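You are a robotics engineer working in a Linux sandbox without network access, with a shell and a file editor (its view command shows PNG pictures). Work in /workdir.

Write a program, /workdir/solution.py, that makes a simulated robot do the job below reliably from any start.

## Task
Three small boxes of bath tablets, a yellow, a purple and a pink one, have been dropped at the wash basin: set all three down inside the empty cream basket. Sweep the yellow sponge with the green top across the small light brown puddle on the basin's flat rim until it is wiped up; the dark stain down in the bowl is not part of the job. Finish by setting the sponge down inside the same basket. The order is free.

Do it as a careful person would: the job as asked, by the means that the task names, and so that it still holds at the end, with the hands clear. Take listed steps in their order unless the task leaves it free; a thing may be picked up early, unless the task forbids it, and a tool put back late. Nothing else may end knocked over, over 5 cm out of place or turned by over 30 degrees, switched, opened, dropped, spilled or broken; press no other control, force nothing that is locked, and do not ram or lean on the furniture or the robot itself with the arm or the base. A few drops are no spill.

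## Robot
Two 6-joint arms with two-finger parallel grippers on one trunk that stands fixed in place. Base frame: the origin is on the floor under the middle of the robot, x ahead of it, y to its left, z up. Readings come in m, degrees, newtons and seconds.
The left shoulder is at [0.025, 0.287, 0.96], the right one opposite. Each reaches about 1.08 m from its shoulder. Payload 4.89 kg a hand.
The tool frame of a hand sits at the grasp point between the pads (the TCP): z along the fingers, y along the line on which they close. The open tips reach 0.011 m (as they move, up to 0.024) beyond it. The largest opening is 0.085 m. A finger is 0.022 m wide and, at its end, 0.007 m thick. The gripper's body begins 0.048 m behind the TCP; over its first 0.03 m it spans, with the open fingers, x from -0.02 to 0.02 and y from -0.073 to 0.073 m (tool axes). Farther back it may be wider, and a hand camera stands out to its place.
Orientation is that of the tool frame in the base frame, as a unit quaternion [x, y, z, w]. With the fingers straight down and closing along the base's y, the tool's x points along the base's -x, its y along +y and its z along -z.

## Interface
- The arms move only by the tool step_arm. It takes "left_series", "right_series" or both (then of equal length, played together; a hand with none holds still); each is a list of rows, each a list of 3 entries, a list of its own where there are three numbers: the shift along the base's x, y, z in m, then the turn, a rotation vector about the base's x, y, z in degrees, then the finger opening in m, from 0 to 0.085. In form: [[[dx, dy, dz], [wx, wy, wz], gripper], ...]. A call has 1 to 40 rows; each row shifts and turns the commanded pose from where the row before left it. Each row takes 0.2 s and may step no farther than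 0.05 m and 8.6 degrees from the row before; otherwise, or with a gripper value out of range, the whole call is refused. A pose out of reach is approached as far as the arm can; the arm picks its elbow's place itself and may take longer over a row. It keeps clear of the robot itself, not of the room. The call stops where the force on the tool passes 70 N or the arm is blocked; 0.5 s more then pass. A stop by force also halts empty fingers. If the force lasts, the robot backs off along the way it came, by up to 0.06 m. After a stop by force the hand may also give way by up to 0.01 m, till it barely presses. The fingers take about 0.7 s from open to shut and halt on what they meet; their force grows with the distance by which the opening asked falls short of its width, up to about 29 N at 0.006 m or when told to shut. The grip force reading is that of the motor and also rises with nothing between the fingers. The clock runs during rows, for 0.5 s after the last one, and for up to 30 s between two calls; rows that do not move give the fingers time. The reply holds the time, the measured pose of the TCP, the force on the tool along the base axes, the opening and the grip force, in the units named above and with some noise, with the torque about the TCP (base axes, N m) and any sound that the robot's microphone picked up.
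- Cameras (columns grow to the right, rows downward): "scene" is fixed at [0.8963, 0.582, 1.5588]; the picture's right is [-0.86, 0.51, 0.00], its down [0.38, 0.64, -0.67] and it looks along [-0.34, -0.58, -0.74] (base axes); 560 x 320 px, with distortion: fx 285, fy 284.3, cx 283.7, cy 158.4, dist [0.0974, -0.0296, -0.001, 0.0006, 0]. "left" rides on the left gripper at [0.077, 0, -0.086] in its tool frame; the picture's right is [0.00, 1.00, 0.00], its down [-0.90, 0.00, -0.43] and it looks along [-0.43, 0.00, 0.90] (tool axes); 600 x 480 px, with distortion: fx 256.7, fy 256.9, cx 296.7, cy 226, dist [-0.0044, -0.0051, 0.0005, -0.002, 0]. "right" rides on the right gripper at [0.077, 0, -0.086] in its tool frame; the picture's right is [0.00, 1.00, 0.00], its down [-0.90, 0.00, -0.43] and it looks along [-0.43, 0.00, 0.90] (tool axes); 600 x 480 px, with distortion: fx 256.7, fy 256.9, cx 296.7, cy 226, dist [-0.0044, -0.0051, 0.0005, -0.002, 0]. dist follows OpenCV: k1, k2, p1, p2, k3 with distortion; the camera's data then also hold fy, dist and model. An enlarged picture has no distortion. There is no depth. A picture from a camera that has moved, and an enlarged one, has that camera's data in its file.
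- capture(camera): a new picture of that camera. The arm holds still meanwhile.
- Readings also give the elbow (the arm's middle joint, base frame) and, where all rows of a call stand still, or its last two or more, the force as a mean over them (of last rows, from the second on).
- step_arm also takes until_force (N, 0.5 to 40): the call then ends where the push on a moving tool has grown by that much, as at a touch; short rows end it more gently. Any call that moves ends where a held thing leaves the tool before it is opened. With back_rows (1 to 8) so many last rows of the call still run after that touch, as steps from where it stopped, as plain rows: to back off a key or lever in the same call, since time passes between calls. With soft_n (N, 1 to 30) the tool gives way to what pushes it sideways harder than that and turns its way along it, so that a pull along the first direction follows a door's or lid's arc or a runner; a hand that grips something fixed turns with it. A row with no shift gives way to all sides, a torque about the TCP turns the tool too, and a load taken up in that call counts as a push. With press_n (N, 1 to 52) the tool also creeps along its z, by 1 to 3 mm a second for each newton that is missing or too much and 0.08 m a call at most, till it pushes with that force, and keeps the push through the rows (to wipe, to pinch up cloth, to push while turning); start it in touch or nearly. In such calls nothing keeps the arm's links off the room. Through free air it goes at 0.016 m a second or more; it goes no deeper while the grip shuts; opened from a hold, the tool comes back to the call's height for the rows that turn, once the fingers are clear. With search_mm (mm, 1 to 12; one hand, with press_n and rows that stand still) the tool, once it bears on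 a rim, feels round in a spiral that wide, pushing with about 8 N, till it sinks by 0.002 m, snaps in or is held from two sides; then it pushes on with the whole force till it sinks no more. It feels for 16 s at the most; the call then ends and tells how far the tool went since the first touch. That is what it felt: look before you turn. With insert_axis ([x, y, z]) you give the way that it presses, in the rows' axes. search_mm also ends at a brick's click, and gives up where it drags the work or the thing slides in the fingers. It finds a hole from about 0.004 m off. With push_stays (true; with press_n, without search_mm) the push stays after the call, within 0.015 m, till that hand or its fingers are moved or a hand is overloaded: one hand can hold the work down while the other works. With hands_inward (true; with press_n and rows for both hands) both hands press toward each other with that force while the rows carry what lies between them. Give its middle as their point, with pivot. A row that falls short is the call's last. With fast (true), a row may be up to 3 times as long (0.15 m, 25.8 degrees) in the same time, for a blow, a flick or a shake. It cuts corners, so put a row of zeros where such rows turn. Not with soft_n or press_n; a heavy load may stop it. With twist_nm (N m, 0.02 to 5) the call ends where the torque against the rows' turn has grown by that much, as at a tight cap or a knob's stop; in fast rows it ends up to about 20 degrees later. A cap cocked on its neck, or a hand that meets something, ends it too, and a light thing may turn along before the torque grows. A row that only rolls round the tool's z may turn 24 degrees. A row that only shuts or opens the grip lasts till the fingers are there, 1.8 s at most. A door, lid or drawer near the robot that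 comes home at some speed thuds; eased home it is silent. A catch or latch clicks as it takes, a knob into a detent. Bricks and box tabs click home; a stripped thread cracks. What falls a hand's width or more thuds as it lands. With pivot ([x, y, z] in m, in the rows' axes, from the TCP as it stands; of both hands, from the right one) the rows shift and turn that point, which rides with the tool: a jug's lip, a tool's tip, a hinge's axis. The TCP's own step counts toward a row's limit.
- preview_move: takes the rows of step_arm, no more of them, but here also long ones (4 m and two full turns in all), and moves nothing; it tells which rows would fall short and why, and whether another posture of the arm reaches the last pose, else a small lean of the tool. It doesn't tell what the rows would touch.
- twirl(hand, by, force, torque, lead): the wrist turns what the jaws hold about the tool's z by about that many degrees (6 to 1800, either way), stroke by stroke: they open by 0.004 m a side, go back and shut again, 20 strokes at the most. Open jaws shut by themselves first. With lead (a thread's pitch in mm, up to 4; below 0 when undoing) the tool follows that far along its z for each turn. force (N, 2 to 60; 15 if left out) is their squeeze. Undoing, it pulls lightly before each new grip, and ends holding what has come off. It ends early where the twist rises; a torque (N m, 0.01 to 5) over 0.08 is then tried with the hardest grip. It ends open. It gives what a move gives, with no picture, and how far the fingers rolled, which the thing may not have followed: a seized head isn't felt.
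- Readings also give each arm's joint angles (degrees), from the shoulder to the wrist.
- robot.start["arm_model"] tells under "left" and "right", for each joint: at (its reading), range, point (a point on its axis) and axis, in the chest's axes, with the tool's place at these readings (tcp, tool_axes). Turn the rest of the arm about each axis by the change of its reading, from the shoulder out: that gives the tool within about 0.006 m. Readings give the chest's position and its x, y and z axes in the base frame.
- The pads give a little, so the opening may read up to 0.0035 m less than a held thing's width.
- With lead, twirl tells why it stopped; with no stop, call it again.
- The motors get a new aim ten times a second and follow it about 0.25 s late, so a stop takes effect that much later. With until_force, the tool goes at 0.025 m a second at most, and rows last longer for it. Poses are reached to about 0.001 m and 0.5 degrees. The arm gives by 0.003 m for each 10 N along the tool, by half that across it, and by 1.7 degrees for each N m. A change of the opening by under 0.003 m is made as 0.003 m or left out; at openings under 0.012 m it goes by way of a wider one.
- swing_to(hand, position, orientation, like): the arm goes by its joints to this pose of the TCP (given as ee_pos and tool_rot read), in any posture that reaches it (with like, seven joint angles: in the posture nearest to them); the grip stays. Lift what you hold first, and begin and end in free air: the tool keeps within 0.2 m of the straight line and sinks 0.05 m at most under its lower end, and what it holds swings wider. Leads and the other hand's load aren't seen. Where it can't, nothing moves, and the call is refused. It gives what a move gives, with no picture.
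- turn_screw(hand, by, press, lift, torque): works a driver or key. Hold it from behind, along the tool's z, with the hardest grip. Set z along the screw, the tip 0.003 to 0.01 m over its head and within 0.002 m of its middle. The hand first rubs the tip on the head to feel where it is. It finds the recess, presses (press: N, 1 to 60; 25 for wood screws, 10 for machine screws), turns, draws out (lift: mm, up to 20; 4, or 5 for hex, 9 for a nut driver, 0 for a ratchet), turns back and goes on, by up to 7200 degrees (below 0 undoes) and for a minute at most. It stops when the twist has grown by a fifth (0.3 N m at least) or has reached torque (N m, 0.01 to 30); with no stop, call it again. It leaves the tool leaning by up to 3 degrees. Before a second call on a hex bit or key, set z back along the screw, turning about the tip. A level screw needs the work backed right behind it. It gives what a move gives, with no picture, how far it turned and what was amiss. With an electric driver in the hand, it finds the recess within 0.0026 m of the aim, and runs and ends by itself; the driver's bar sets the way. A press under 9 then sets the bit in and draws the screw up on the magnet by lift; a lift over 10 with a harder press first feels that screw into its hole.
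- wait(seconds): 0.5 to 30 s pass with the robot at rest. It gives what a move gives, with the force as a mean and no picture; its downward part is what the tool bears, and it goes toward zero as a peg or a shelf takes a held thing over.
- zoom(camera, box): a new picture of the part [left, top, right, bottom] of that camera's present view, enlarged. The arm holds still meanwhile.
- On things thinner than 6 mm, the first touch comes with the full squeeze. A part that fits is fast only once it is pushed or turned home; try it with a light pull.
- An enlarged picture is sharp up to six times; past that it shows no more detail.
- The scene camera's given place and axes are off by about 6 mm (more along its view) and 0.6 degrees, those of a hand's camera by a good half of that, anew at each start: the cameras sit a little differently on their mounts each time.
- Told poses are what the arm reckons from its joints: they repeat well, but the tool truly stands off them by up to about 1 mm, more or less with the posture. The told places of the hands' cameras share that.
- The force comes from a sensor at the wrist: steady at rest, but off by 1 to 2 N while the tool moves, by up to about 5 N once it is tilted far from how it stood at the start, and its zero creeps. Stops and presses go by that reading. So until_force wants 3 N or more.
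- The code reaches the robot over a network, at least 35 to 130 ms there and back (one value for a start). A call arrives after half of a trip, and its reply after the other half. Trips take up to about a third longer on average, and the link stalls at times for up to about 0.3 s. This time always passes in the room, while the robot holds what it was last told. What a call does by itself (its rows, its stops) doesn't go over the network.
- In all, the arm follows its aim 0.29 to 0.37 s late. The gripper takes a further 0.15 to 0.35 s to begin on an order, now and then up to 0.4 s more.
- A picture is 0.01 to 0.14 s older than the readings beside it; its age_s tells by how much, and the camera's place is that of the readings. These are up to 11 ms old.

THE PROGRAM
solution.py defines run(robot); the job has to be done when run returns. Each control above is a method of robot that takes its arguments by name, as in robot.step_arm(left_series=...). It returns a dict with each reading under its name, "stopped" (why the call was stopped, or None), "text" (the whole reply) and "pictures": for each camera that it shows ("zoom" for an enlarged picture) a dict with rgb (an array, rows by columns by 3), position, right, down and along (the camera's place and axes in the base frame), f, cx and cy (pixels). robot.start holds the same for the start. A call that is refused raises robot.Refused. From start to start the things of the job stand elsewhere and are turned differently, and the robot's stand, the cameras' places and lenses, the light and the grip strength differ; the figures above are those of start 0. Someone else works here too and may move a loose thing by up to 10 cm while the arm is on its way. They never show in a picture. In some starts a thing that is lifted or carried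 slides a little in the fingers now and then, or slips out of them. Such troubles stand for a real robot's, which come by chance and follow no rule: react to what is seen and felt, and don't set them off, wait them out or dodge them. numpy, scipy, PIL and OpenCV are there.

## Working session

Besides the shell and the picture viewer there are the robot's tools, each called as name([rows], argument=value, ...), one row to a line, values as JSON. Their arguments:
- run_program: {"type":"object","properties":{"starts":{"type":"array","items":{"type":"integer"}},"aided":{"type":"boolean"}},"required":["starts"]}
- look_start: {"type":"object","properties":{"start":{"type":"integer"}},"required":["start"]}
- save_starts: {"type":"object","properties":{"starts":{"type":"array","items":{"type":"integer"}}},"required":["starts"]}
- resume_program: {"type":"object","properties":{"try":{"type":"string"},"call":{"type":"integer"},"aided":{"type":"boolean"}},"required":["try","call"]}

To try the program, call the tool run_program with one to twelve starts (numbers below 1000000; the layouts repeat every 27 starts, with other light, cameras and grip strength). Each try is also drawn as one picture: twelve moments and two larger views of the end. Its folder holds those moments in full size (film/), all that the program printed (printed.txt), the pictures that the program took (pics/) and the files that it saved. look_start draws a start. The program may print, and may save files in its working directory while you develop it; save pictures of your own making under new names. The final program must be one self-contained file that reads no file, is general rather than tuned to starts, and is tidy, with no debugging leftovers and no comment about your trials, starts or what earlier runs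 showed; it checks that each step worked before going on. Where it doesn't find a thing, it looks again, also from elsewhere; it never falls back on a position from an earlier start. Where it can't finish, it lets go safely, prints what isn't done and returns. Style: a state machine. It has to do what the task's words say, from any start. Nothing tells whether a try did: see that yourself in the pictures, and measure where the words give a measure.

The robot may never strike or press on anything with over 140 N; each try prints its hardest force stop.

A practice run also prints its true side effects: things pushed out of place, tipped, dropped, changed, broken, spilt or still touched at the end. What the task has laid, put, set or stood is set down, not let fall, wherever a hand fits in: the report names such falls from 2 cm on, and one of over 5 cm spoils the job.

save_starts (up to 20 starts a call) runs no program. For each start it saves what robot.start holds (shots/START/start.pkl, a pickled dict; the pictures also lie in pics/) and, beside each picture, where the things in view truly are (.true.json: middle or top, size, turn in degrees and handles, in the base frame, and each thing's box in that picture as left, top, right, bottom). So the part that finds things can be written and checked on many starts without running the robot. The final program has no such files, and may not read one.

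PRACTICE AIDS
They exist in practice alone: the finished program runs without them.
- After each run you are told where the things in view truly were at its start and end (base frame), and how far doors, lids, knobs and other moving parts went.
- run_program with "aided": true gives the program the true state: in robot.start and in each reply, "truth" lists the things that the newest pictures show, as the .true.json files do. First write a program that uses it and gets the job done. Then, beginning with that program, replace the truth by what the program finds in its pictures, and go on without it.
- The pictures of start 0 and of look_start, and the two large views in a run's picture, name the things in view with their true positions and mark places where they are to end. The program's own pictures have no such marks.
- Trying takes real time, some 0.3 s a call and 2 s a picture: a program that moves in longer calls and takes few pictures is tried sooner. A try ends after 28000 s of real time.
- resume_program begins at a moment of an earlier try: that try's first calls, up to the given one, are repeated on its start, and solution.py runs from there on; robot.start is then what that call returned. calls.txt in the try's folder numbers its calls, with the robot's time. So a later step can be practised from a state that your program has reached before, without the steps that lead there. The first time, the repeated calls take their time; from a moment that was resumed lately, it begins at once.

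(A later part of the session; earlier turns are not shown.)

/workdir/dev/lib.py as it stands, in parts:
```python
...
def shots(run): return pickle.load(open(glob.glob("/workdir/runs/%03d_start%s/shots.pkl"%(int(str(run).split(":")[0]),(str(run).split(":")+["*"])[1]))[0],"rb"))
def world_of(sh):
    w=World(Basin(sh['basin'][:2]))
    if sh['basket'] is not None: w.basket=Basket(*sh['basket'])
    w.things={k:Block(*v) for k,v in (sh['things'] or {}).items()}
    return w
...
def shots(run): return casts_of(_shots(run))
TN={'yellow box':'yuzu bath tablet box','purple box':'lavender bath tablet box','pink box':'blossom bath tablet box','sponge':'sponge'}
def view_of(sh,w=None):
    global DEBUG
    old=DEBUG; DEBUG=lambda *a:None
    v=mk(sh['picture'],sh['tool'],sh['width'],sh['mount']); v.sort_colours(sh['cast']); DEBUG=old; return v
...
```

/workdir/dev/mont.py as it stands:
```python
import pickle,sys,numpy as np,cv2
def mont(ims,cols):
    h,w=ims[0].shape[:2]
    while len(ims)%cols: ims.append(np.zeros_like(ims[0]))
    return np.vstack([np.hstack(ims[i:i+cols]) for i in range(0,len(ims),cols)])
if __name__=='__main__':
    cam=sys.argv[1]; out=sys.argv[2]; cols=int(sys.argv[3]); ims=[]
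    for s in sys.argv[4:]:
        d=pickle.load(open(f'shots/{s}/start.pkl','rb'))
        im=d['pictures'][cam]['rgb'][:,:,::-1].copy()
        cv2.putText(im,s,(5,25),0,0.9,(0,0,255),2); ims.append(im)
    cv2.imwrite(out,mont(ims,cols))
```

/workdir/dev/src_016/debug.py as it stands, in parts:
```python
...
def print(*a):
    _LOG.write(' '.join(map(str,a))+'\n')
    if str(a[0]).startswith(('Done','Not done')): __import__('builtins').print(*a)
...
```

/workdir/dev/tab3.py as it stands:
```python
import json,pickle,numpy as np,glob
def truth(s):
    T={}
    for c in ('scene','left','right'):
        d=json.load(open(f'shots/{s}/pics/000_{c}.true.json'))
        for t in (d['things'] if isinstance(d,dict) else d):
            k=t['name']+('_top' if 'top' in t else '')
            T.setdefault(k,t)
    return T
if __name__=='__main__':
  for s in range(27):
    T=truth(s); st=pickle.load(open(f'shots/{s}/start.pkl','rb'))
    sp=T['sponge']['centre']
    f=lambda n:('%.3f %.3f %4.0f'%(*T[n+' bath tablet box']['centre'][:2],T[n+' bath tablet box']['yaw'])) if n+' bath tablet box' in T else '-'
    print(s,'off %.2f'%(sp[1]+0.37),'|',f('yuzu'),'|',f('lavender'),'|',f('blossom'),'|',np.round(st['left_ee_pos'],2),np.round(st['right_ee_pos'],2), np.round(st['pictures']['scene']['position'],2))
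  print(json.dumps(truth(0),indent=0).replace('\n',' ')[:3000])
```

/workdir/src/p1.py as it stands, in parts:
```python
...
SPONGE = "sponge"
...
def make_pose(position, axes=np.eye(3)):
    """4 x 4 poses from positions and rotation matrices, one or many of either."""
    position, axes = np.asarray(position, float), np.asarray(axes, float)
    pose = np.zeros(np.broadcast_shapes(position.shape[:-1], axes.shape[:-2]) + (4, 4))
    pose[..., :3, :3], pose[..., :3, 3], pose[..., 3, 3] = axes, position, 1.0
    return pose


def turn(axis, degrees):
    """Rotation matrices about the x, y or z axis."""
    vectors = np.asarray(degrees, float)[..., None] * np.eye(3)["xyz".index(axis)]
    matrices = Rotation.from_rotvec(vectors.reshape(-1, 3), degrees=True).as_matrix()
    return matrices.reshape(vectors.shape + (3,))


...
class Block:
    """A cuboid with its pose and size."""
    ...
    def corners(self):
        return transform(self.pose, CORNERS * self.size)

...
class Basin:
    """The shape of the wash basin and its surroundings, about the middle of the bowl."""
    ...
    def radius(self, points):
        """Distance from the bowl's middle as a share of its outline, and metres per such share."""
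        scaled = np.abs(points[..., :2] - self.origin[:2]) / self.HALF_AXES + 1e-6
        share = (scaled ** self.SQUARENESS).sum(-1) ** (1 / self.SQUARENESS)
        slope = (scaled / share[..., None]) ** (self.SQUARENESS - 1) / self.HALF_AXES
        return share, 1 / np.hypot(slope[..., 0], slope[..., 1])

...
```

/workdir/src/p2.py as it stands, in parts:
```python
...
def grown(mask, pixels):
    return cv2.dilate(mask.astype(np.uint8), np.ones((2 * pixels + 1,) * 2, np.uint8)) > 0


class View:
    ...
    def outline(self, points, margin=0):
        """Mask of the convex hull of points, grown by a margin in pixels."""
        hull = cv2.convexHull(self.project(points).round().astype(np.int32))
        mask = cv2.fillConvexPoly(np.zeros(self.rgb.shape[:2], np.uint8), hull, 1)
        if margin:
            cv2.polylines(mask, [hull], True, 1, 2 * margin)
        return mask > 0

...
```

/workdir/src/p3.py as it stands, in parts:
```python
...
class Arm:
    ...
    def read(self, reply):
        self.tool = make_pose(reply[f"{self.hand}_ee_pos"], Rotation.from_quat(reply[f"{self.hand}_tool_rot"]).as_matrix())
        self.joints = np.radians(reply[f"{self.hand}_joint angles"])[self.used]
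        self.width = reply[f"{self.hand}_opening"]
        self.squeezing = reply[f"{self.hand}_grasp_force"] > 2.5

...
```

```bash
cd /workdir && cat > dev/skim.sh <<'E'
#!/bin/bash
# skim.sh RUN : notable lines of each log
for d in /workdir/runs/$1_*; do echo "== $(basename $d)"; grep -nE '^[a-z]|!!| NO |none|\.\. (left|right)|adj .*\] ([4-9]|[0-9][0-9])$|adj \[[^]]*([6-9]|[0-9][0-9])\.|dz -?([4-9]|[0-9][0-9])$|least (-|[0-3]$)' $d/log.txt | cut -c1-230; done
E
chmod +x dev/skim.sh; dev/skim.sh 017
```

```text
== 017_start105
71:   #27 held sponge 0.94 [ 0.751 -0.425  0.884] thin-elev 86 err [ 0 -2  0] true tilt 0 g 5.1 w 0.0439 adj [-3.  0.  7.] 5
84:   #31 thing sponge none
91:   #34 held sponge 0.92 [0.737 0.061 0.735] thin-elev 87 err [ 0  0 -1] true tilt 1 g 4.3 w 0.0436 adj [-3. -0.  9.] 3
96:   .. touch at [0.7246, 0.296, 0.834] g 5.8 dz -8
== 017_start110
76:   #29 thing sponge none
83:   #32 held sponge 0.93 [0.76  0.134 0.732] thin-elev 86 err [ 0  0 -4] true tilt 1 g 4.2 w 0.0435 adj [-4.  1. 11.] 4
88:   .. touch at [0.7236, 0.3457, 0.8341] g 5.0 dz -9
== 017_start111
64:   #25 held sponge 0.93 [ 0.749 -0.423  0.884] thin-elev 88 err [ 0  1 -1] true tilt 1 g 5.4 w 0.0435 adj [-3. -0.  7.] 2
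72:   .. touch at [0.7645, 0.0736, 0.6762] g 6.5 dz -4
75:   #29 thing sponge none
82:   #32 held sponge 0.93 [0.762 0.083 0.732] thin-elev 85 err [-1  0 -3] true tilt 0 g 4.1 w 0.0435 adj [-3. -1. 11.] 5
87:   .. touch at [0.7272, 0.2936, 0.8341] g 5.4 dz -6
== 017_start113
63:   #23 held sponge 0.94 [ 0.751 -0.475  0.884] thin-elev 87 err [ 0 -1  0] true tilt 1 g 5.4 w 0.0439 adj [-1. -1.  7.] 3
71:   .. touch at [0.7623, 0.0195, 0.6748] g 6.3 dz -4
74:   #27 thing sponge none
81:   #30 held sponge 0.93 [0.763 0.031 0.733] thin-elev 84 err [ 0  1 -2] true tilt 1 g 4.0 w 0.0437 adj [-4.  0. 10.] 6
86:   .. touch at [0.7233, 0.2438, 0.8338] g 5.6 dz -7
== 017_start115
76:   #28 held sponge 0.94 [ 0.752 -0.423  0.883] thin-elev 87 err [ 0  0 -1] true tilt 0 g 4.6 w 0.0436 adj [-3. -0.  8.] 3
84:   .. touch at [0.7628, 0.0752, 0.6788] g 5.8 dz -4
87:   #32 thing sponge none
94:   #35 held sponge 0.92 [0.762 0.086 0.731] thin-elev 86 err [ 0  1 -5] true tilt 1 g 4.4 w 0.0432 adj [-4. -0. 12.] 4
99:   .. touch at [0.7248, 0.2943, 0.8547] g 5.6 dz -8
== 017_start116
53:   #20 held sponge 0.93 [ 0.752 -0.474  0.883] thin-elev 86 err [ 1 -1 -1] true tilt 0 g 5.5 w 0.0435 adj [-2. -1.  8.] 4
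63:   .. touch at [0.7681, 0.0277, 0.6777] g 5.8 dz -5
67:   #24 thing sponge none
74:   #27 held sponge 0.92 [0.762 0.035 0.736] thin-elev 88 err [ 1  1 -1] true tilt 4 g 4.9 w 0.0432 adj [-3.  0.  8.] 1
79:   .. touch at [0.7247, 0.2458, 0.8349] g 5.2 dz -5
== 017_start118
68:   #25 thing sponge none
75:   #28 held sponge 0.92 [0.736 0.111 0.734] thin-elev 86 err [ 0  0 -2] g 4.5 w 0.0437 adj [-3. -1.  9.] 4
80:   .. touch at [0.7242, 0.3445, 0.8341] g 5.3 dz -7
== 017_start119
53:   #20 held sponge 0.94 [ 0.75  -0.423  0.882] thin-elev 87 err [ 0  0 -3] true tilt 0 g 4.4 w 0.0444 adj [-4.  0.  8.] 3
63:   .. touch at [0.7686, 0.0701, 0.6737] g 6.2 dz -9
67:   #24 thing sponge none
74:   #27 held sponge 0.93 [0.767 0.077 0.732] thin-elev 84 err [ 1 -1 -4] true tilt 1 g 4.3 w 0.0444 adj [-3.  1. 12.] 7
79:   .. touch at [0.7259, 0.2921, 0.8334] g 5.4 dz -7
== 017_start120
21:grasp, purple box: it is not between the fingers
72:   #25 held sponge 0.93 [ 0.751 -0.424  0.883] thin-elev 86 err [ 0 -1 -1] true tilt 0 g 4.9 w 0.0432 adj [-2. -0.  9.] 4
82:   .. touch at [0.7668, 0.0756, 0.679] g 5.5 dz -5
86:   #29 thing sponge none
93:   #32 held sponge 0.94 [0.76  0.084 0.735] thin-elev 86 err [-1  0 -3] true tilt 4 g 4.6 w 0.0435 adj [-4. -1. 10.] 5
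98:   .. touch at [0.7252, 0.2938, 0.8325] g 6.5 dz -6
== 017_start121
14:   .. left t 21.7 [0.7992, 0.1314, 0.6949] F [-0.6, 1.7, 0.1] w 0.0543 g 0.1 stopped in row 6 (left hand): the held thing left the tool; the commanded pose is now the measured one
15:   #5 held yellow box 0.84 [0.791 0.133 0.711] thin-elev 0 err [-7  1 38] g 0.0 w 0.0543 adj [-20.  -7.  42.] 0
16:grasp, yellow box: it is not in the hand
38:   .. left t 86.9 [0.8585, -0.0679, 0.7785] F [-0.2, -2.0, -0.2] w 0.054 g 0.0 stopped in row 9 (left hand): the held thing left the tool; the commanded pose is now the measured one
39:grasp, pink box: the left arm was stopped: stopped in row 9 (left hand): the held thing left the tool; the commanded pose is now the measured one
41:   #13 held pink box 0.79 [ 0.858 -0.077  0.669] thin-elev 8 err [ 2 -2 -4] g 0.0 w 0.054 adj [39. -5. 79.] 7
42:recover, pink box: it is not in the hand
84:   #29 held sponge 0.94 [ 0.753 -0.375  0.884] thin-elev 87 err [ 0 -1  0] true tilt 1 g 5.1 w 0.0433 adj [-3. -0.  6.] 3
105:grasp, sponge: it is not between the fingers
117:   #41 held sponge 0.77 [ 0.72  -0.124  0.748] thin-elev 72 err [  7 -13  13] true tilt 1 g 5.4 w 0.0426 adj [ 7. -9. -8.] 18
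122:   .. touch at [0.7192, 0.3504, 0.8313] g 6.3 dz 7
```

```bash
cd /workdir && sed -n 1,50p runs/017_start121/log.txt | cut -c1-200; echo ...; sed -n 94,130p runs/017_start121/log.txt | cut -c1-200
```

```text
[0s cpu 0] SURVEY  
   basin [ 0.773 -0.02 ] 1.94
   #0 basket 0.93/0.93 [0.776 0.356 6.74 ] err [1. 1.] 0.7
   basin [ 0.777 -0.016] 2.18
[8s cpu 2] CHOOSE  
[8s cpu 2] PLAN yellow box 
[8s cpu 2] APPROACH yellow box left room 10 lean 30 w 0.06 camup True
   #2 thing yellow box 0.98 [0.799 0.134 0.673] thin-elev 0 err [1 2 0] true tilt 0 dyaw 0
[13s cpu 3] PLAN yellow box 
[13s cpu 3] APPROACH yellow box left room 10 lean 30 w 0.06 camup True
   #3 thing yellow box 0.98 [0.798 0.133 0.673] thin-elev 0 err [0 1 0] true tilt 0 dyaw -0
[14s cpu 3] GRASP yellow box 
   #4 thing yellow box 0.98 [0.798 0.133 0.673] thin-elev 0 err [0 1 0] true tilt 0 dyaw 0
   .. left t 21.7 [0.7992, 0.1314, 0.6949] F [-0.6, 1.7, 0.1] w 0.0543 g 0.1 stopped in row 6 (left hand): the held thing left the tool; the commanded pose is now the measured one
   #5 held yellow box 0.84 [0.791 0.133 0.711] thin-elev 0 err [-7  1 38] g 0.0 w 0.0543 adj [-20.  -7.  42.] 0
grasp, yellow box: it is not in the hand
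[24s cpu 4] RECOVER yellow box 
[27s cpu 4] CHOOSE yellow box 
[27s cpu 4] PLAN purple box 
[27s cpu 4] APPROACH purple box left room 10 lean 30 w 0.06 camup True
   #6 thing purple box 0.94 [ 0.705 -0.026  0.673] thin-elev 0 err [0 0 0] true tilt 0 dyaw -0
[34s cpu 4] GRASP purple box 
   #7 thing purple box 0.88 [ 0.705 -0.025  0.673] thin-elev 0 err [0 1 0] true tilt 0 dyaw -0
   #8 held purple box 0.81 [ 0.704 -0.025  0.76 ] thin-elev 1 err [0 0 4] g 6.6 w 0.0543 adj [4. 0. 1.] 2
[44s cpu 5] CARRY purple box 
   #9 held purple box 0.97 [0.824 0.403 0.907] thin-elev 0 err [0 3 4] g 6.0 w 0.054 adj [1. 0. 1.] 0
   #9 basket 0.88/0.86 [0.777 0.355 5.649] err [ 2. -0.] -0.4
[57s cpu 6] SET_DOWN purple box [0.825 0.402 0.823] uv [0.054 0.04 ] lean 29 w 0.054
   .. touch at [0.8257, 0.3949, 0.847] g 6.8 dz 3
   #10 thing purple box 0.95 [0.825 0.401 0.823] thin-elev 0 err [ 1  2 -1]
[67s cpu 6] CHOOSE purple box 
[67s cpu 6] PLAN pink box 
[67s cpu 6] APPROACH pink box left room 10 lean 30 w 0.06 camup False
   #11 thing sponge 0.71 [ 0.762 -0.355  0.806] thin-elev 90 err [12 15  0] true tilt 0
   #11 thing pink box 0.93 [ 0.862 -0.069  0.673] thin-elev 0 err [1 1 0] true tilt 0 dyaw 0
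[77s cpu 7] GRASP pink box 
   #12 thing pink box 0.84 [ 0.862 -0.069  0.673] thin-elev 0 err [1 1 0] true tilt 0 dyaw 0
   .. left t 86.9 [0.8585, -0.0679, 0.7785] F [-0.2, -2.0, -0.2] w 0.054 g 0.0 stopped in row 9 (left hand): the held thing left the tool; the commanded pose is now the measured one
grasp, pink box: the left arm was stopped: stopped in row 9 (left hand): the held thing left the tool; the commanded pose is now the measured one
[87s cpu 7] RECOVER pink box 
   #13 held pink box 0.79 [ 0.858 -0.077  0.669] thin-elev 8 err [ 2 -2 -4] g 0.0 w 0.054 adj [39. -5. 79.] 7
recover, pink box: it is not in the hand
[87s cpu 7] RECOVER pink box 
[90s cpu 7] CHOOSE pink box 
   #14 thing yellow box 0.97 [0.796 0.131 0.673] thin-elev 0 err [-2 -1  0]
[96s cpu 9] PLAN yellow box 
[96s cpu 9] APPROACH yellow box left room 10 lean 16 w 0.06 camup True
   #15 thing yellow box 0.97 [0.799 0.133 0.673] thin-elev 0 err [1 1 0]
[101s cpu 10] PLAN yellow box 
[101s cpu 10] APPROACH yellow box left room 10 lean 16 w 0.06 camup True
...
[251s cpu 19] CHOOSE sponge 
   #33 thing sponge 0.95 [ 0.713 -0.119  0.659] thin-elev 90 err [ 1 -7  0] true tilt 0
   #33 puddle rim [] 19757
[257s cpu 19] PLAN sponge 
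[257s cpu 19] APPROACH sponge left room 7 lean 16 w 0.064 camup True
   #34 thing sponge 0.93 [ 0.713 -0.114  0.659] thin-elev 90 err [ 1 -2  0] true tilt 0
[272s cpu 20] PLAN sponge 
[272s cpu 21] APPROACH sponge left room 7 lean 16 w 0.064 camup True
   #35 thing sponge 0.92 [ 0.713 -0.115  0.659] thin-elev 90 err [ 1 -3  0] true tilt 0
[274s cpu 21] GRASP sponge 
   #36 thing sponge 0.68 [ 0.86  -0.061  0.66 ] thin-elev 88 err [148  51   1] true tilt 0
grasp, sponge: it is not between the fingers
[279s cpu 22] RECOVER sponge 
[283s cpu 22] CHOOSE sponge 
   #37 thing sponge 0.93 [ 0.713 -0.111  0.659] thin-elev 90 err [1 1 0] true tilt 0
[287s cpu 23] PLAN sponge 
[287s cpu 23] APPROACH sponge left room 7 lean 16 w 0.064 camup False
   #38 thing sponge 0.83 [ 0.713 -0.114  0.659] thin-elev 90 err [ 1 -2  0] true tilt 0
[292s cpu 24] PLAN sponge 
[292s cpu 24] APPROACH sponge left room 7 lean 16 w 0.064 camup False
   #39 thing sponge 0.85 [ 0.713 -0.114  0.659] thin-elev 90 err [ 1 -2  0] true tilt 0
[295s cpu 25] GRASP sponge 
   #40 thing sponge 0.61 [ 0.713 -0.114  0.659] thin-elev 90 err [ 1 -2  0] true tilt 0
   #41 held sponge 0.77 [ 0.72  -0.124  0.748] thin-elev 72 err [  7 -13  13] true tilt 1 g 5.4 w 0.0426 adj [ 7. -9. -8.] 18
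[307s cpu 26] CARRY sponge 
   #42 held sponge 0.83 [0.73  0.352 0.894] thin-elev 89 err [ 11 -12   8] true tilt 18 g 4.9 w 0.0426 adj [-1.  0.  0.] 1
   #42 basket 0.86/0.85 [0.777 0.359 7.163] err [2. 4.] 1.2
[319s cpu 28] SET_DOWN sponge [0.729 0.351 0.809] uv [-0.047 -0.   ] lean 32 w 0.0426
   .. touch at [0.7192, 0.3504, 0.8313] g 6.3 dz 7
   #43 held sponge 1.00 [0.728 0.351 0.816] thin-elev 90 err [ 10 -12   4] true tilt 5 g 6.3 w 0.0429 adj [0. 0. 0.] 0
   #44 thing sponge 0.93 [0.719 0.363 0.809] thin-elev 90 err [ 1  2 -1] true tilt 0
[330s cpu 28] CHOOSE sponge 
[330s cpu 28] INSPECT  
   #45 basket 0.92/0.92 [0.776 0.355 6.695] err [1. 1.] 0.7
   #45 basket 0.92/0.91 [0.776 0.355 6.821] err [1. 1.] 0.8
Done: the rim is dry and all lies in the basket.
```

```bash
cd /workdir && sed -n 8,36p runs/017_start120/log.txt | cut -c1-200; echo ...; sed -n 32,68p runs/017_start115/log.txt | cut -c1-200
```

```text
[10s cpu 3] APPROACH purple box left room 10 lean 16 w 0.06 camup True
   #2 thing purple box 0.71 [ 0.653 -0.07   0.666] thin-elev 69 err [-20   2  -7] true tilt 0 dyaw -4
[15s cpu 4] PLAN purple box 
[15s cpu 4] APPROACH purple box left room 10 lean 16 w 0.06 camup True
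   #3 thing purple box 0.74 [ 0.651 -0.07   0.668] thin-elev 66 err [-22   2  -5] true tilt 0 dyaw -3
[17s cpu 4] PLAN purple box 
[17s cpu 5] APPROACH purple box left room 10 lean 16 w 0.06 camup False
   #4 thing purple box 0.77 [ 0.653 -0.076  0.667] thin-elev 67 err [-20  -4  -6] true tilt 0 dyaw 8
[28s cpu 5] PLAN purple box 
[28s cpu 5] APPROACH purple box left room 10 lean 16 w 0.06 camup False
   #5 thing purple box 0.80 [ 0.653 -0.076  0.667] thin-elev 67 err [-20  -4  -6] true tilt 0 dyaw 8
[30s cpu 6] GRASP purple box 
   #6 thing purple box 0.88 [ 0.672 -0.072  0.673] thin-elev 0 err [-1  0  0] true tilt 0 dyaw 1
grasp, purple box: it is not between the fingers
[35s cpu 6] RECOVER purple box 
[38s cpu 6] CHOOSE purple box 
[38s cpu 7] PLAN pink box 
[38s cpu 7] APPROACH pink box left room 10 lean 30 w 0.06 camup False
   #7 thing sponge 0.85 [ 0.738 -0.393  0.806] thin-elev 90 err [-12  27   0]
   #7 thing pink box 0.97 [ 0.82  -0.135  0.673] thin-elev 0 err [0 1 0] true tilt 0 dyaw -0
[44s cpu 7] GRASP pink box 
   #8 thing pink box 0.97 [ 0.82  -0.136  0.673] thin-elev 0 err [0 0 0] true tilt 0 dyaw -1
   #9 held pink box 0.97 [ 0.818 -0.137  0.758] thin-elev 0 err [0 0 3] g 5.1 w 0.0557 adj [-2. -0.  1.] 0
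[54s cpu 8] CARRY pink box 
   #10 held pink box 0.97 [0.824 0.353 0.906] thin-elev 0 err [-1  1  1] g 4.7 w 0.0557 adj [ 1. -0.  1.] 0
   #10 basket 0.97/0.96 [0.772 0.312 7.295] err [-3.  7.] 1.3
[71s cpu 9] SET_DOWN pink box [0.824 0.353 0.823] uv [0.054 0.04 ] lean 30 w 0.0557
   .. touch at [0.8242, 0.3488, 0.8474] g 5.7 dz 1
   #11 thing pink box 0.83 [0.824 0.358 0.823] thin-elev 0 err [-1  7 -1]
...
   .. touch at [0.8292, 0.3144, 0.8486] g 4.0 dz -2
   #12 thing purple box 0.97 [0.829 0.317 0.821] thin-elev 0 err [ 1  1 -3]
[109s cpu 7] CHOOSE purple box 
[109s cpu 7] PLAN pink box 
[109s cpu 9] APPROACH pink box right room 11 lean 16 w 0.06 camup False
   #13 thing pink box 0.93 [ 0.86  -0.191  0.674] thin-elev 5 err [-4 -1  1] true tilt 0 dyaw -4
[123s cpu 10] PLAN pink box 
[123s cpu 11] APPROACH pink box right room 11 lean 16 w 0.06 camup False
   #14 thing pink box 0.94 [ 0.863 -0.191  0.675] thin-elev 7 err [-1 -1  2] true tilt 0 dyaw -4
[126s cpu 12] PLAN pink box 
[126s cpu 13] APPROACH pink box right room 11 lean 0 w 0.06 camup False
   route right [0, 9] least 11
   #15 thing pink box 0.95 [ 0.863 -0.192  0.675] thin-elev 7 err [-1 -2  2] true tilt 0 dyaw -4
[130s cpu 14] GRASP pink box 
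   #16 thing pink box 0.94 [ 0.861 -0.19   0.674] thin-elev 5 err [-3  0  1] true tilt 0 dyaw -3
   #17 held pink box 0.95 [ 0.862 -0.191  0.756] thin-elev 7 err [-3  0  1] g 4.3 w 0.0556 adj [2. 1. 3.] 0
[139s cpu 14] CARRY pink box 
   route right [0, 9] least 11
   #18 held pink box 0.98 [0.71  0.086 0.758] thin-elev 0 err [-3 -1  1] g 4.3 w 0.0553 adj [ 0.  0. -0.] 1
[147s cpu 15] SET_DOWN pink box [0.71  0.086 0.673] uv [-0.089 -0.212] lean 1 w 0.0553
   .. touch at [0.713, 0.0853, 0.7015] g 5.0 dz 2
   #19 thing pink box 0.90 [0.744 0.096 0.654] thin-elev 90 err [ 0  0 -3]
[158s cpu 16] CHOOSE pink box 
[158s cpu 16] PLAN pink box 
[158s cpu 16] APPROACH pink box left room 10 lean 22 w 0.06 camup True
   #20 thing pink box 0.96 [0.743 0.097 0.654] thin-elev 89 err [-1  1 -3]
[172s cpu 17] GRASP pink box 
   #21 thing pink box 0.96 [0.743 0.097 0.654] thin-elev 89 err [-1  1 -3]
   #22 held pink box 0.94 [0.744 0.097 0.74 ] thin-elev 90 err [0 0 1] g 2.1 w 0.0553 adj [ 2.  0. -1.] 0
[182s cpu 17] CARRY pink box 
   #23 held pink box 0.96 [0.724 0.301 0.887] thin-elev 89 err [ 0  0 -1] g 2.5 w 0.0549 adj [-1.  0.  1.] 1
   #23 basket 0.90/0.89 [0.777 0.306 6.425] err [2. 1.] 0.4
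[191s cpu 18] SET_DOWN pink box [0.723 0.3   0.804] uv [-0.052 -0.   ] lean 23 w 0.0549
   .. touch at [0.7241, 0.2932, 0.82] g 3.0 dz -1
   #24 thing pink box 0.97 [0.724 0.3   0.804] thin-elev 90 err [ 0  1 -1]
[202s cpu 19] CHOOSE pink box 
   #25 thing sponge 0.97 [ 0.752 -0.42   0.806] thin-elev 90 err [2 0 0] true tilt 0
```

```bash
cd /workdir && python dev/show.py 17:115:16 17 18 19 17:120:2 5
```

```text
(no output)
```

View /workdir/dev/m1.png

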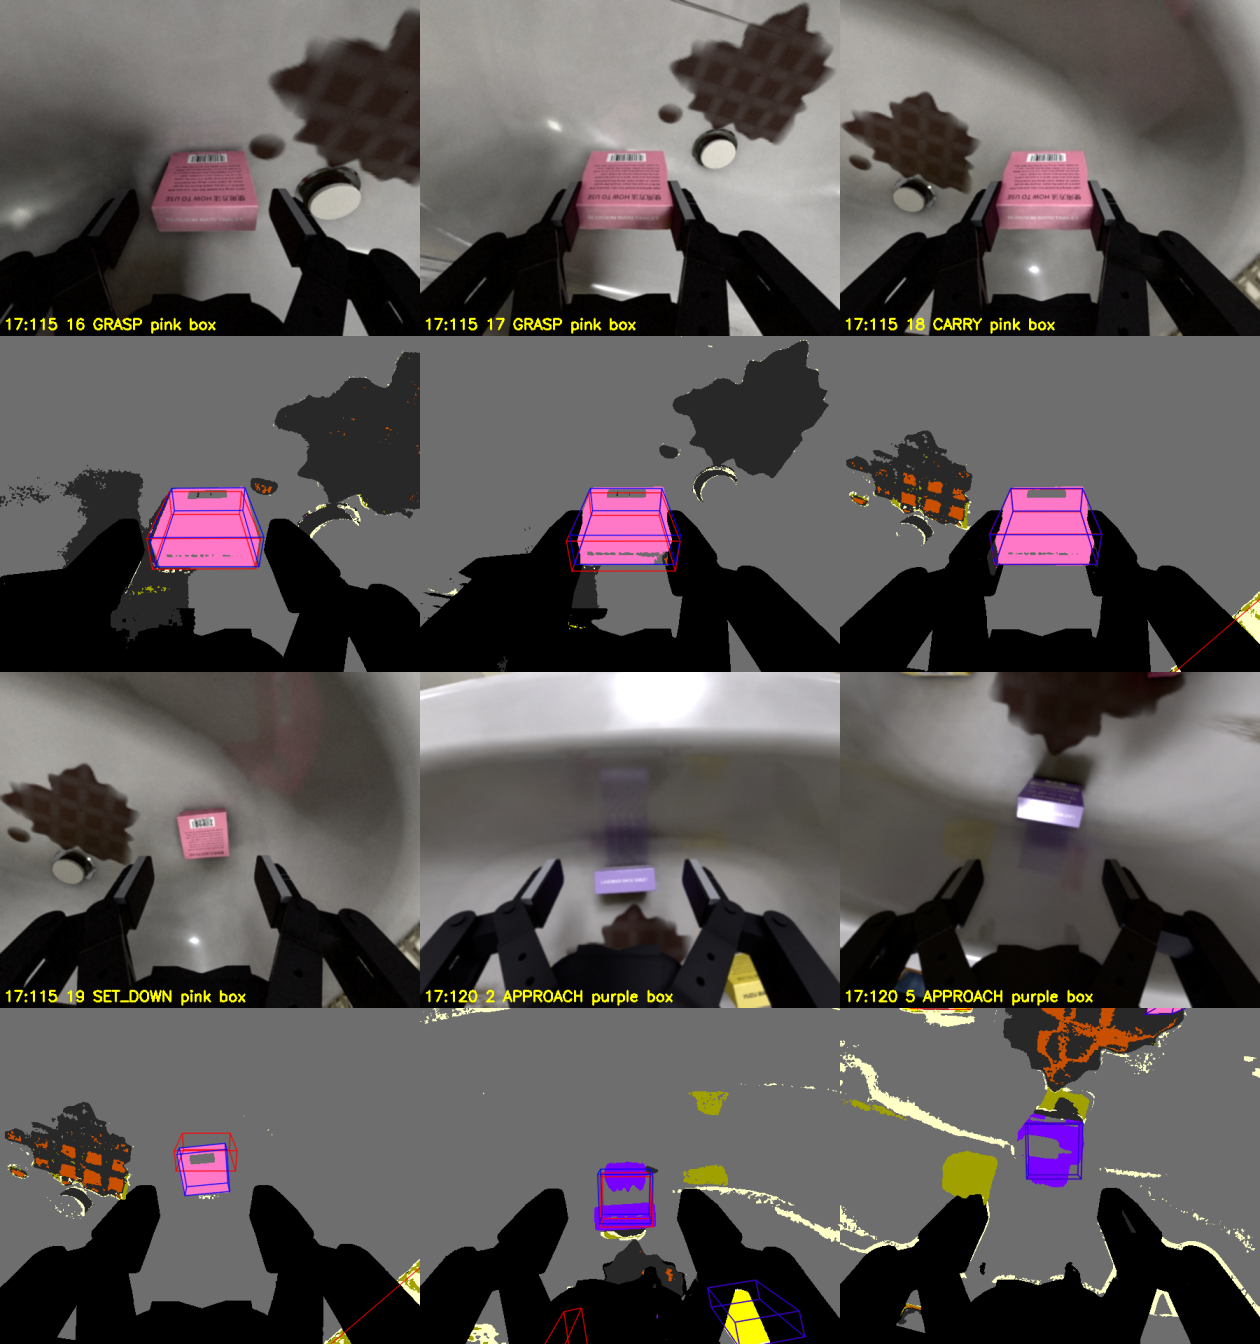

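```bash
cd /workdir && python - <<'E'
exec(open('dev/lib.py').read())
S=shots('17:115')
for i in (16,17,18,19): print(S[i]['truth'][TN['pink box']], S[i]['tool'][:3,3], S[i]['tool'][:3,2])
for i in (17,18): print(S[i]['tool']@S[i]['grip'][0])
S=shots('17:120')
for i,pts in ((2,[(290,250),(295,235),(290,200),(270,300),(320,290)]),(5,[(305,235),(300,250),(310,180),(290,200),(300,165)])):
    v=view_of(S[i]); print(i,S[i]['cast'],[[round(float(c[y,x]),2) for c in v.hsv] for x,y in pts])
E
grep -n "" runs/017_start115/calls.txt | sed -n 55,64p | cut -c1-200; python dev/show.py 17:121:33 36 39 40 41 42
```

```text
{'name': 'blossom bath tablet box', 'centre': [0.864, -0.19, 0.673], 'size': [0.06, 0.022, 0.06], 'yaw': 107.0, 'tilt': 0, 'foot_top_z': [0.643, 0.703]} [ 0.861 -0.191  0.699] [ 0.131 -0.017 -0.991]
{'name': 'blossom bath tablet box', 'centre': [0.865, -0.191, 0.755], 'corners': [[0.882, -0.216, 0.726], [0.866, -0.16, 0.727], [0.847, -0.165, 0.727], [0.863, -0.221, 0.745]], 'top_z': 0.785} [ 0.861 -0.191  0.783] [ 0.131 -0.016 -0.991]
{'name': 'blossom bath tablet box', 'centre': [0.713, 0.087, 0.757], 'corners': [[0.736, 0.065, 0.783], [0.715, 0.116, 0.786], [0.689, 0.11, 0.731], [0.711, 0.056, 0.727]], 'top_z': 0.789} [0.713 0.086 0.785] [ 0.001  0.004 -1.   ]
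{'name': 'blossom bath tablet box', 'centre': [0.744, 0.096, 0.657], 'corners': [[0.783, 0.084, 0.647], [0.757, 0.136, 0.652], [0.704, 0.109, 0.666], [0.73, 0.057, 0.663]], 'top_z': 0.671} [0.712 0.085 0.785] [ 0.006  0.013 -1.   ]
[[ 0.963 -0.236 -0.131  0.864]
 [ 0.24   0.971  0.016 -0.191]
 [ 0.123 -0.047  0.991  0.76 ]
 [ 0.     0.     0.     1.   ]]
[[ 0.94  -0.341 -0.004  0.71 ]
 [ 0.341  0.94  -0.005  0.086]
 [ 0.006  0.004  1.     0.758]
 [ 0.     0.     0.     1.   ]]
2 [1.018 0.991 0.992] [[263.94, 0.27, 0.58], [268.3, 0.33, 0.52], [297.47, 0.05, 0.77], [252.88, 0.19, 2.29], [255.38, 0.32, 2.07]]
5 [1.018 0.991 0.992] [[269.14, 0.37, 0.58], [270.91, 0.26, 0.66], [272.21, 0.44, 0.82], [233.1, 0.06, 3.45], [274.1, 0.34, 0.76]]
55:55 139.4 s step_arm
56:56 139.5 s capture
57:57 145.4 s step_arm
58:58 145.5 s capture
59:59 147.0 s step_arm
60:60 150.7 s step_arm
61:61 153.1 s step_arm
62:62 155.4 s step_arm
63:63 157.9 s step_arm
64:64 158.0 s capture
```

View /workdir/dev/m1.png

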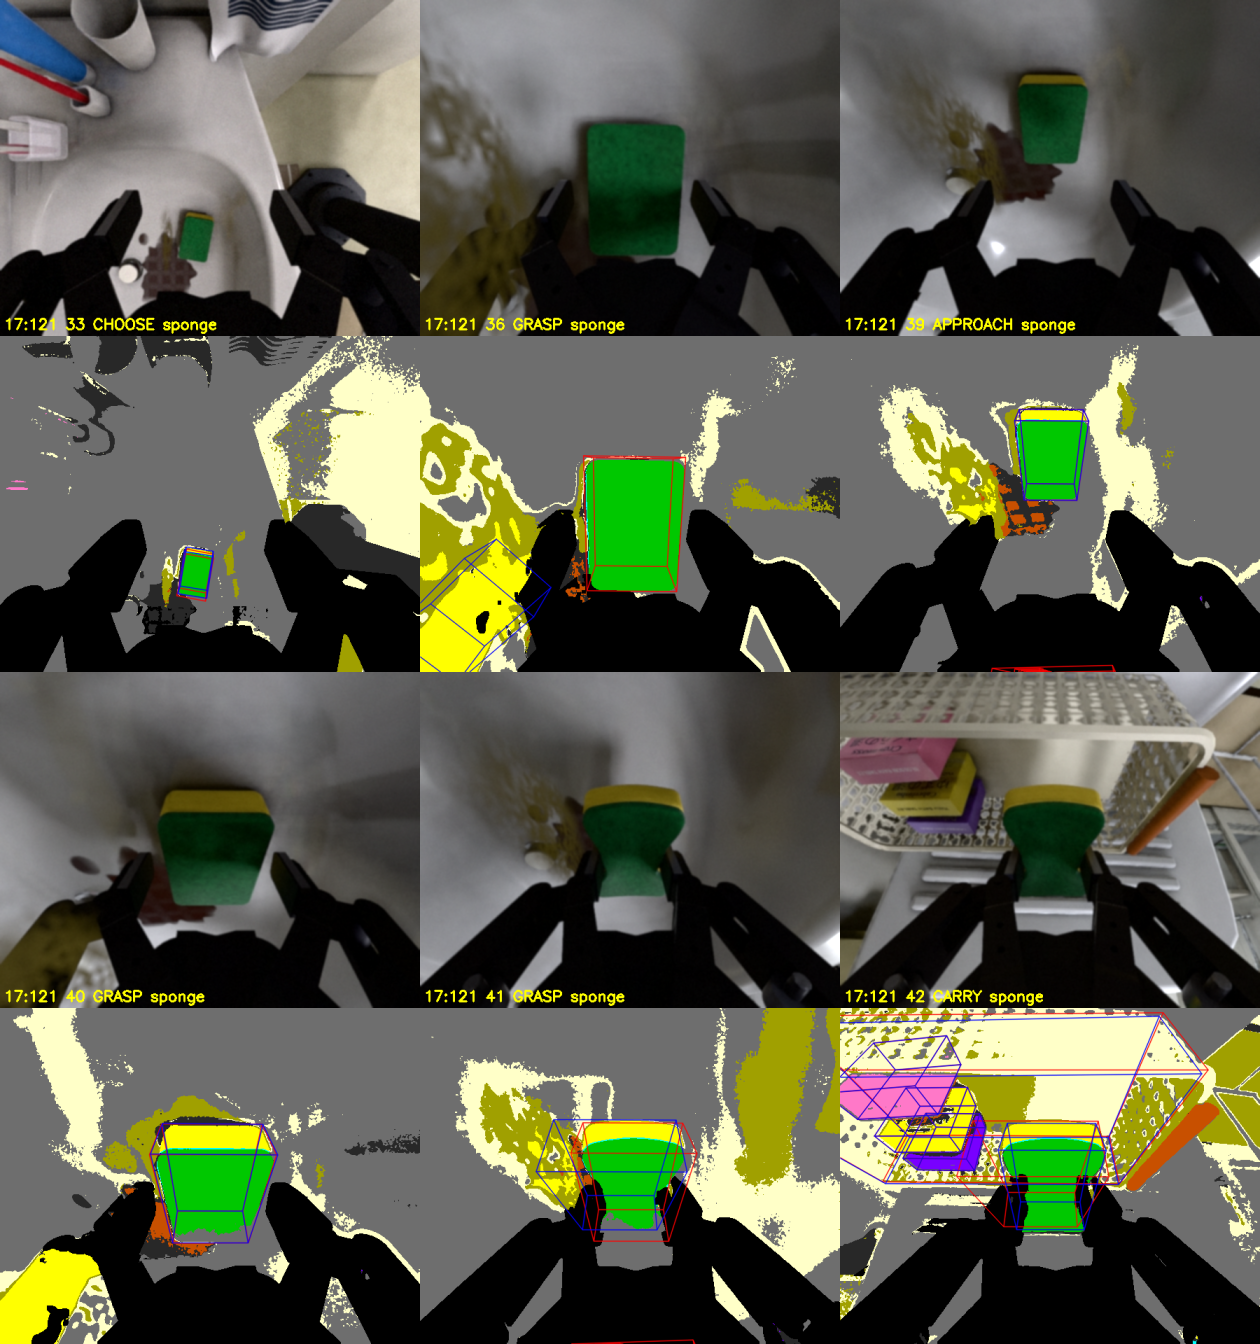

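```bash
cd /workdir && sed -n 82,94p runs/017_start121/log.txt | cut -c1-200; cat dev/b2.py dev/b3.py; python - <<'E'
exec(open('dev/lib.py').read())
R=[]
for s in range(27):
    T=truth(s); off=T['sponge']['centre'][1]+0.37; b=Basin([0.775,-0.018+off])
    for k in('yuzu','lavender','blossom'):
        t=T[k+' bath tablet box']; bl=Block(make_pose(t['centre'],turn('z',t['yaw'])),t['size']); c=bl.corners()[::2]
        sh=b.radius(c)[0]; R.append((sh.max(),*(c[np.argmax(sh)]-b.origin)[:2],t['tilt'],t['centre'][2]))
print(np.array(sorted(R)[-12:]))
E
```

```text
[198s cpu 16] GRASP sponge 
   #28 thing sponge 0.96 [ 0.751 -0.373  0.806] thin-elev 90 err [ 1 -3  0] true tilt 0
   #29 held sponge 0.94 [ 0.753 -0.375  0.884] thin-elev 87 err [ 0 -1  0] true tilt 1 g 5.1 w 0.0433 adj [-3. -0.  6.] 3
[208s cpu 17] WIPE sponge 
   route right [0, 6, 9] least 6
   .. touch at [0.7147, -0.3493, 0.8243] g 6.6
   #30 held sponge 0.96 [ 0.716 -0.373  0.854] thin-elev 89 err [ 0 -2 -1] true tilt 4 g 5.1 w 0.0433 adj [ 0. -0.  1.] 0
[230s cpu 17] CARRY sponge 
   #31 held sponge 0.96 [ 0.712 -0.116  0.743] thin-elev 90 err [ 1 -2 -1] true tilt 4 g 5.6 w 0.0433 adj [-0.  0.  0.] 0
[239s cpu 18] SET_DOWN sponge [ 0.712 -0.116  0.659] uv [-0.118 -0.461] lean 49 w 0.0433
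   .. touch at [0.7141, -0.1055, 0.6768] g 6.3 dz -3
   #32 thing sponge 0.95 [ 0.714 -0.114  0.659] thin-elev 90 err [ 2 -2  0] true tilt 0
[251s cpu 19] CHOOSE sponge 
# pixel statistics: things vs background
exec(open('/workdir/dev/lib.py').read())
import collections
D=collections.defaultdict(list); rng=np.random.default_rng(0)
for run in sys.argv[1:]:
    S=shots(run); seenkeys=collections.Counter()
    for i,sh in enumerate(S[:-1]):
        key=(sh['state'],sh['name']); seenkeys[key]+=1
        if seenkeys[key]>3: continue
        v=view_of(sh); w=world_of(S[i+1]); w0=world_of(sh); blocks={}
        for n in THINGS:
            t=sh['truth'].get(TN[n]); c=[]
            if sh['grip'] is not None and n==sh['name']: c=[Block(sh['tool']@sh['grip'][0],sh['grip'][1])]
            else: c=[x.things[n] for x in (w,w0) if n in x.things]
            c=[b for b in c if t and np.linalg.norm(b.centre-t['centre'])<0.008]
            blocks[n]=(c[0],True) if c else (Block(make_pose(t['centre']),[0.1]*3),False) if t else (None,False)
        masks={n:v.outline(b.corners(),7) for n,(b,ok) in blocks.items() if b}
        anym=np.any(list(masks.values()),0); H=np.dstack(v.hsv)
        rows,cols=np.indices(v.hidden.shape)
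        onc=(w.basin.beyond_edge(v.on_level(np.dstack([cols,rows]),0.79))<0).reshape(rows.shape)
        bg=H[~anym&~v.hidden&onc]
        if len(bg): D['bg'].append(bg[rng.integers(len(bg),size=30000)])
        for n,(b,ok) in blocks.items():
            if not ok: continue
            m=cv2.erode(v.outline(b.corners()).astype(np.uint8),np.ones((11,11)))>0
            m&=~v.hidden
            for o in masks:
                if o!=n: m&=~masks[o]
            if w.basket and not w.basket.covers(b.centre): m&=~v.outline(w.basket.inside.corners(),5)
            if m.sum()>200: D[n].append(H[m][rng.integers(m.sum(),size=2000)])
D={k:np.vstack(x) for k,x in D.items()}
pickle.dump(D,open('/tmp/px.pkl','wb')); print({k:len(x) for k,x in D.items()})
import pickle,numpy as np,cv2
D=pickle.load(open('/tmp/px.pkl','rb'))
def panel(fg,bg,xr,yr,ix,iy,title,xt,yt):
    W=420;H=300
    def h(a): 
        x=np.histogram2d(a[:,iy],a[:,ix],bins=(H//3,W//3),range=(yr,xr))[0][::-1]; return cv2.resize(np.clip(np.log1p(x)/6,0,1),(W,H),interpolation=cv2.INTER_NEAREST)
    im=np.dstack([h(bg),h(fg),h(bg)])*255; im=np.ascontiguousarray(im.astype(np.uint8))
    for t in xt: x=int((t-xr[0])/(xr[1]-xr[0])*W); cv2.line(im,(x,0),(x,H),(70,70,70)); cv2.putText(im,str(t),(x+1,H-3),0,0.4,(0,255,255))
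    for t in yt: y=H-int((t-yr[0])/(yr[1]-yr[0])*H); cv2.line(im,(0,y),(W,y),(70,70,70)); cv2.putText(im,str(t),(1,y-2),0,0.4,(0,255,255))
    cv2.putText(im,title,(100,15),0,0.5,(255,255,255)); return im
rows=[]
for n,(a,b),(c,d) in (('yellow box',(20,90),(44,68)),('purple box',(220,320),(245,298)),('pink box',(300,390),(315,356)),('sponge',(30,190),(95,170))):
    def un(x): x=x.copy(); x[:,0]=(x[:,0]-a)%360+a; return x
    f,g=un(D[n]),un(D['bg'])
    p1=panel(f,g[g[:,2]>0.3],(a,b),(0,1),0,1,n+' hue/sat',range(a,b,10 if b-a<120 else 20),[0.2,0.4,0.6,0.8])
    p2=panel(f[(f[:,0]>c)&(f[:,0]<d)],g[(g[:,0]>c)&(g[:,0]<d)],(0,2.8),(0,1),2,1,n+' light/sat',[0.4,0.8,1.2,1.6,2.0,2.4],[0.2,0.4,0.6,0.8])
    rows.append(np.hstack([p1,p2]))
cv2.imwrite('/workdir/dev/m2.png',np.vstack(rows))
[[ 0.639  0.058  0.171  0.     0.673]
 [ 0.649  0.108 -0.109  0.     0.673]
 [ 0.658  0.118 -0.081  0.     0.673]
 [ 0.66   0.12  -0.071  0.     0.673]
 [ 0.662 -0.123 -0.057  0.     0.673]
 [ 0.664 -0.126 -0.029  0.     0.673]
 [ 0.669 -0.127 -0.024  0.     0.673]
 [ 0.696 -0.132 -0.013  0.     0.673]
 [ 0.705  0.125 -0.095  0.     0.673]
 [ 0.708  0.115 -0.125  0.     0.673]
 [ 0.709  0.13  -0.074  0.     0.673]
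 [ 0.72   0.108 -0.148  0.     0.673]]
```

```bash
cd /workdir && sed -i "s/if m.sum()>200: D\[n\].append(H\[m\]\[rng.integers(m.sum(),size=2000)\])/if m.sum()>200: D[n].append(H[m][rng.integers(m.sum(),size=2000)])/" dev/b2.py && sed -i "s/('sponge',(30,190),(95,170)))/('sponge',(30,190),(95,170)),('sponge',(30,80),(40,64)))/" dev/b3.py && python dev/b2.py 17:105 17:110 17:111 17:113 17:115 17:116 17:118 17:119 17:120 17:121 16:102 16:103 16:4 16:6 16:9 && python dev/b3.py
```

```text
{'bg': 15120000, 'yellow box': 384000, 'purple box': 384000, 'pink box': 428000, 'sponge': 328000}
```

View /workdir/dev/m2.png

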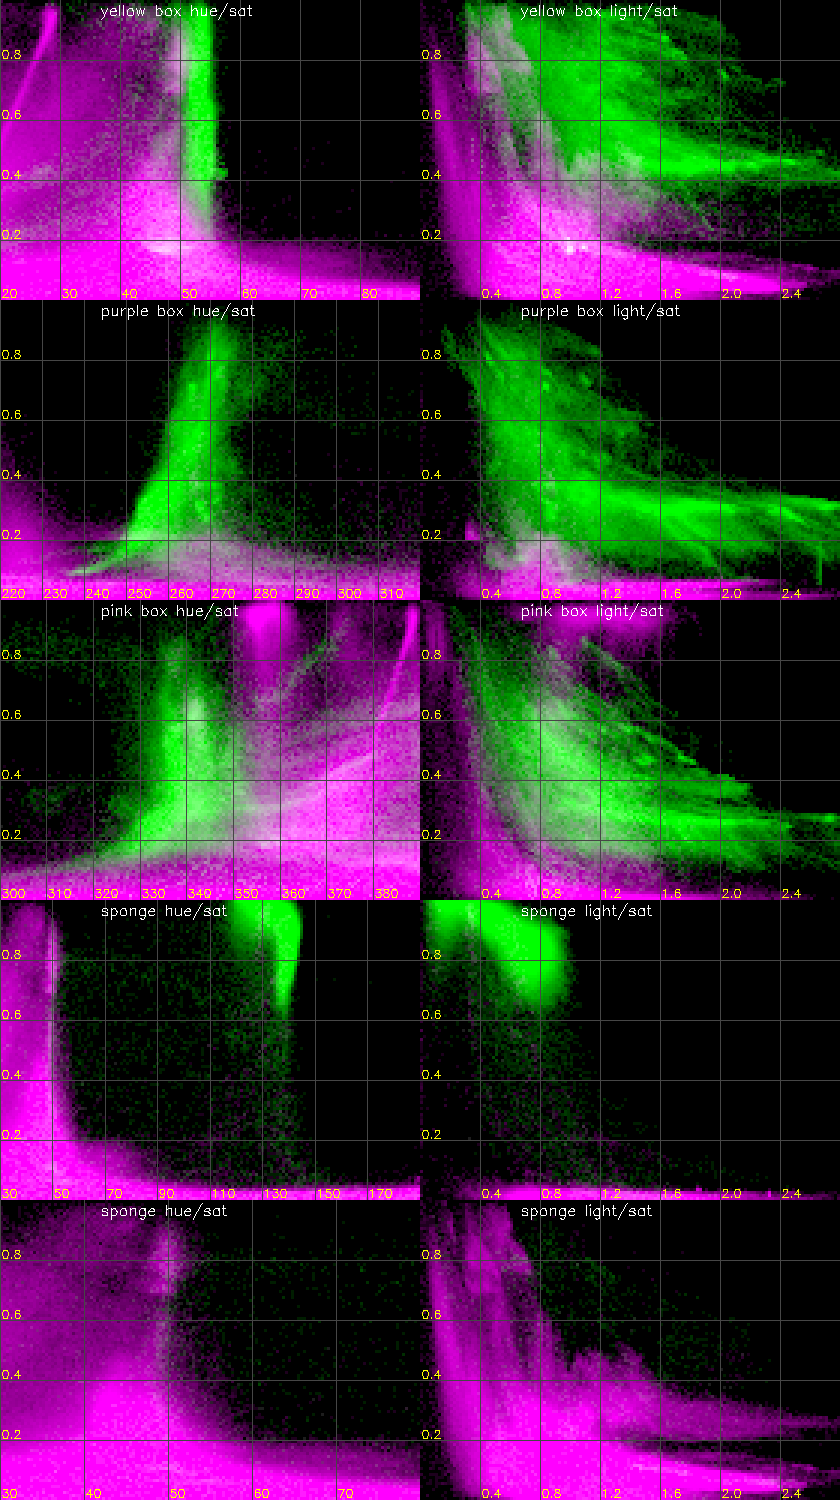

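```bash
cd /workdir && python - <<'E'
exec(open('dev/lib.py').read())
for run in ('17:121','17:120','17:105','17:111','17:116','17:119'):
    S=shots(run)
    for i,sh in enumerate(S[:-1]):
        if sh['name']!=SPONGE or sh['state'] not in('APPROACH','GRASP','CARRY'): continue
        v=view_of(sh); b=Block(sh['tool']@sh['grip'][0],sh['grip'][1]) if sh['grip'] is not None else world_of(sh).things.get(SPONGE)
        if b is None or np.linalg.norm(b.centre-sh['truth']['sponge']['centre'])>0.012: continue
        h,s,l=v.hsv; y=(h>40)&(h<64)&(s>0.45)&~v.hidden
        m=y&v.outline(b.corners())&~grown(v.colour['green'],2); m=cv2.erode(m.astype(np.uint8),np.ones((3,3)))>0
        o=y&~v.outline(b.corners(),8)&v.colour['yellow box']
        f=lambda m:' '.join(str(np.percentile(c[m],[10,50,90]).round(2)) for c in (h,s,l))
        if m.sum()>100: print(run,i,'sponge',m.sum(),f(m))
        if o.sum()>300 and sh['tool'][1,3]<0.2: print(run,i,'     other',o.sum(),f(o))
E
```

```text
17:121 36      other 17561 [48.28 49.58 50.6 ] [0.65 0.8  0.88] [0.5  0.64 0.75]
17:121 38 sponge 718 [50.17 50.75 51.46] [0.81 0.86 0.88] [1.12 1.23 1.26]
17:121 38      other 1281 [46.39 47.89 49.62] [0.59 0.7  0.77] [0.67 0.74 0.81]
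17:121 39 sponge 1061 [48.84 50.66 51.34] [0.82 0.87 0.89] [0.53 1.18 1.23]
17:121 39      other 1313 [46.45 48.08 49.91] [0.61 0.71 0.78] [0.67 0.73 0.8 ]
17:121 40 sponge 4839 [46.95 50.64 51.24] [0.86 0.91 0.93] [0.4  1.02 1.09]
17:121 40      other 11024 [48.95 49.95 50.8 ] [0.73 0.77 0.86] [0.47 0.7  0.77]
17:121 41 sponge 2843 [50.3  51.03 51.73] [0.77 0.88 0.9 ] [1.27 1.35 1.5 ]
17:121 41      other 1738 [46.75 48.41 49.9 ] [0.54 0.7  0.78] [0.7  0.79 0.9 ]
17:120 24 sponge 155 [44.52 48.72 50.79] [0.59 0.73 0.81] [0.2  0.31 0.4 ]
```

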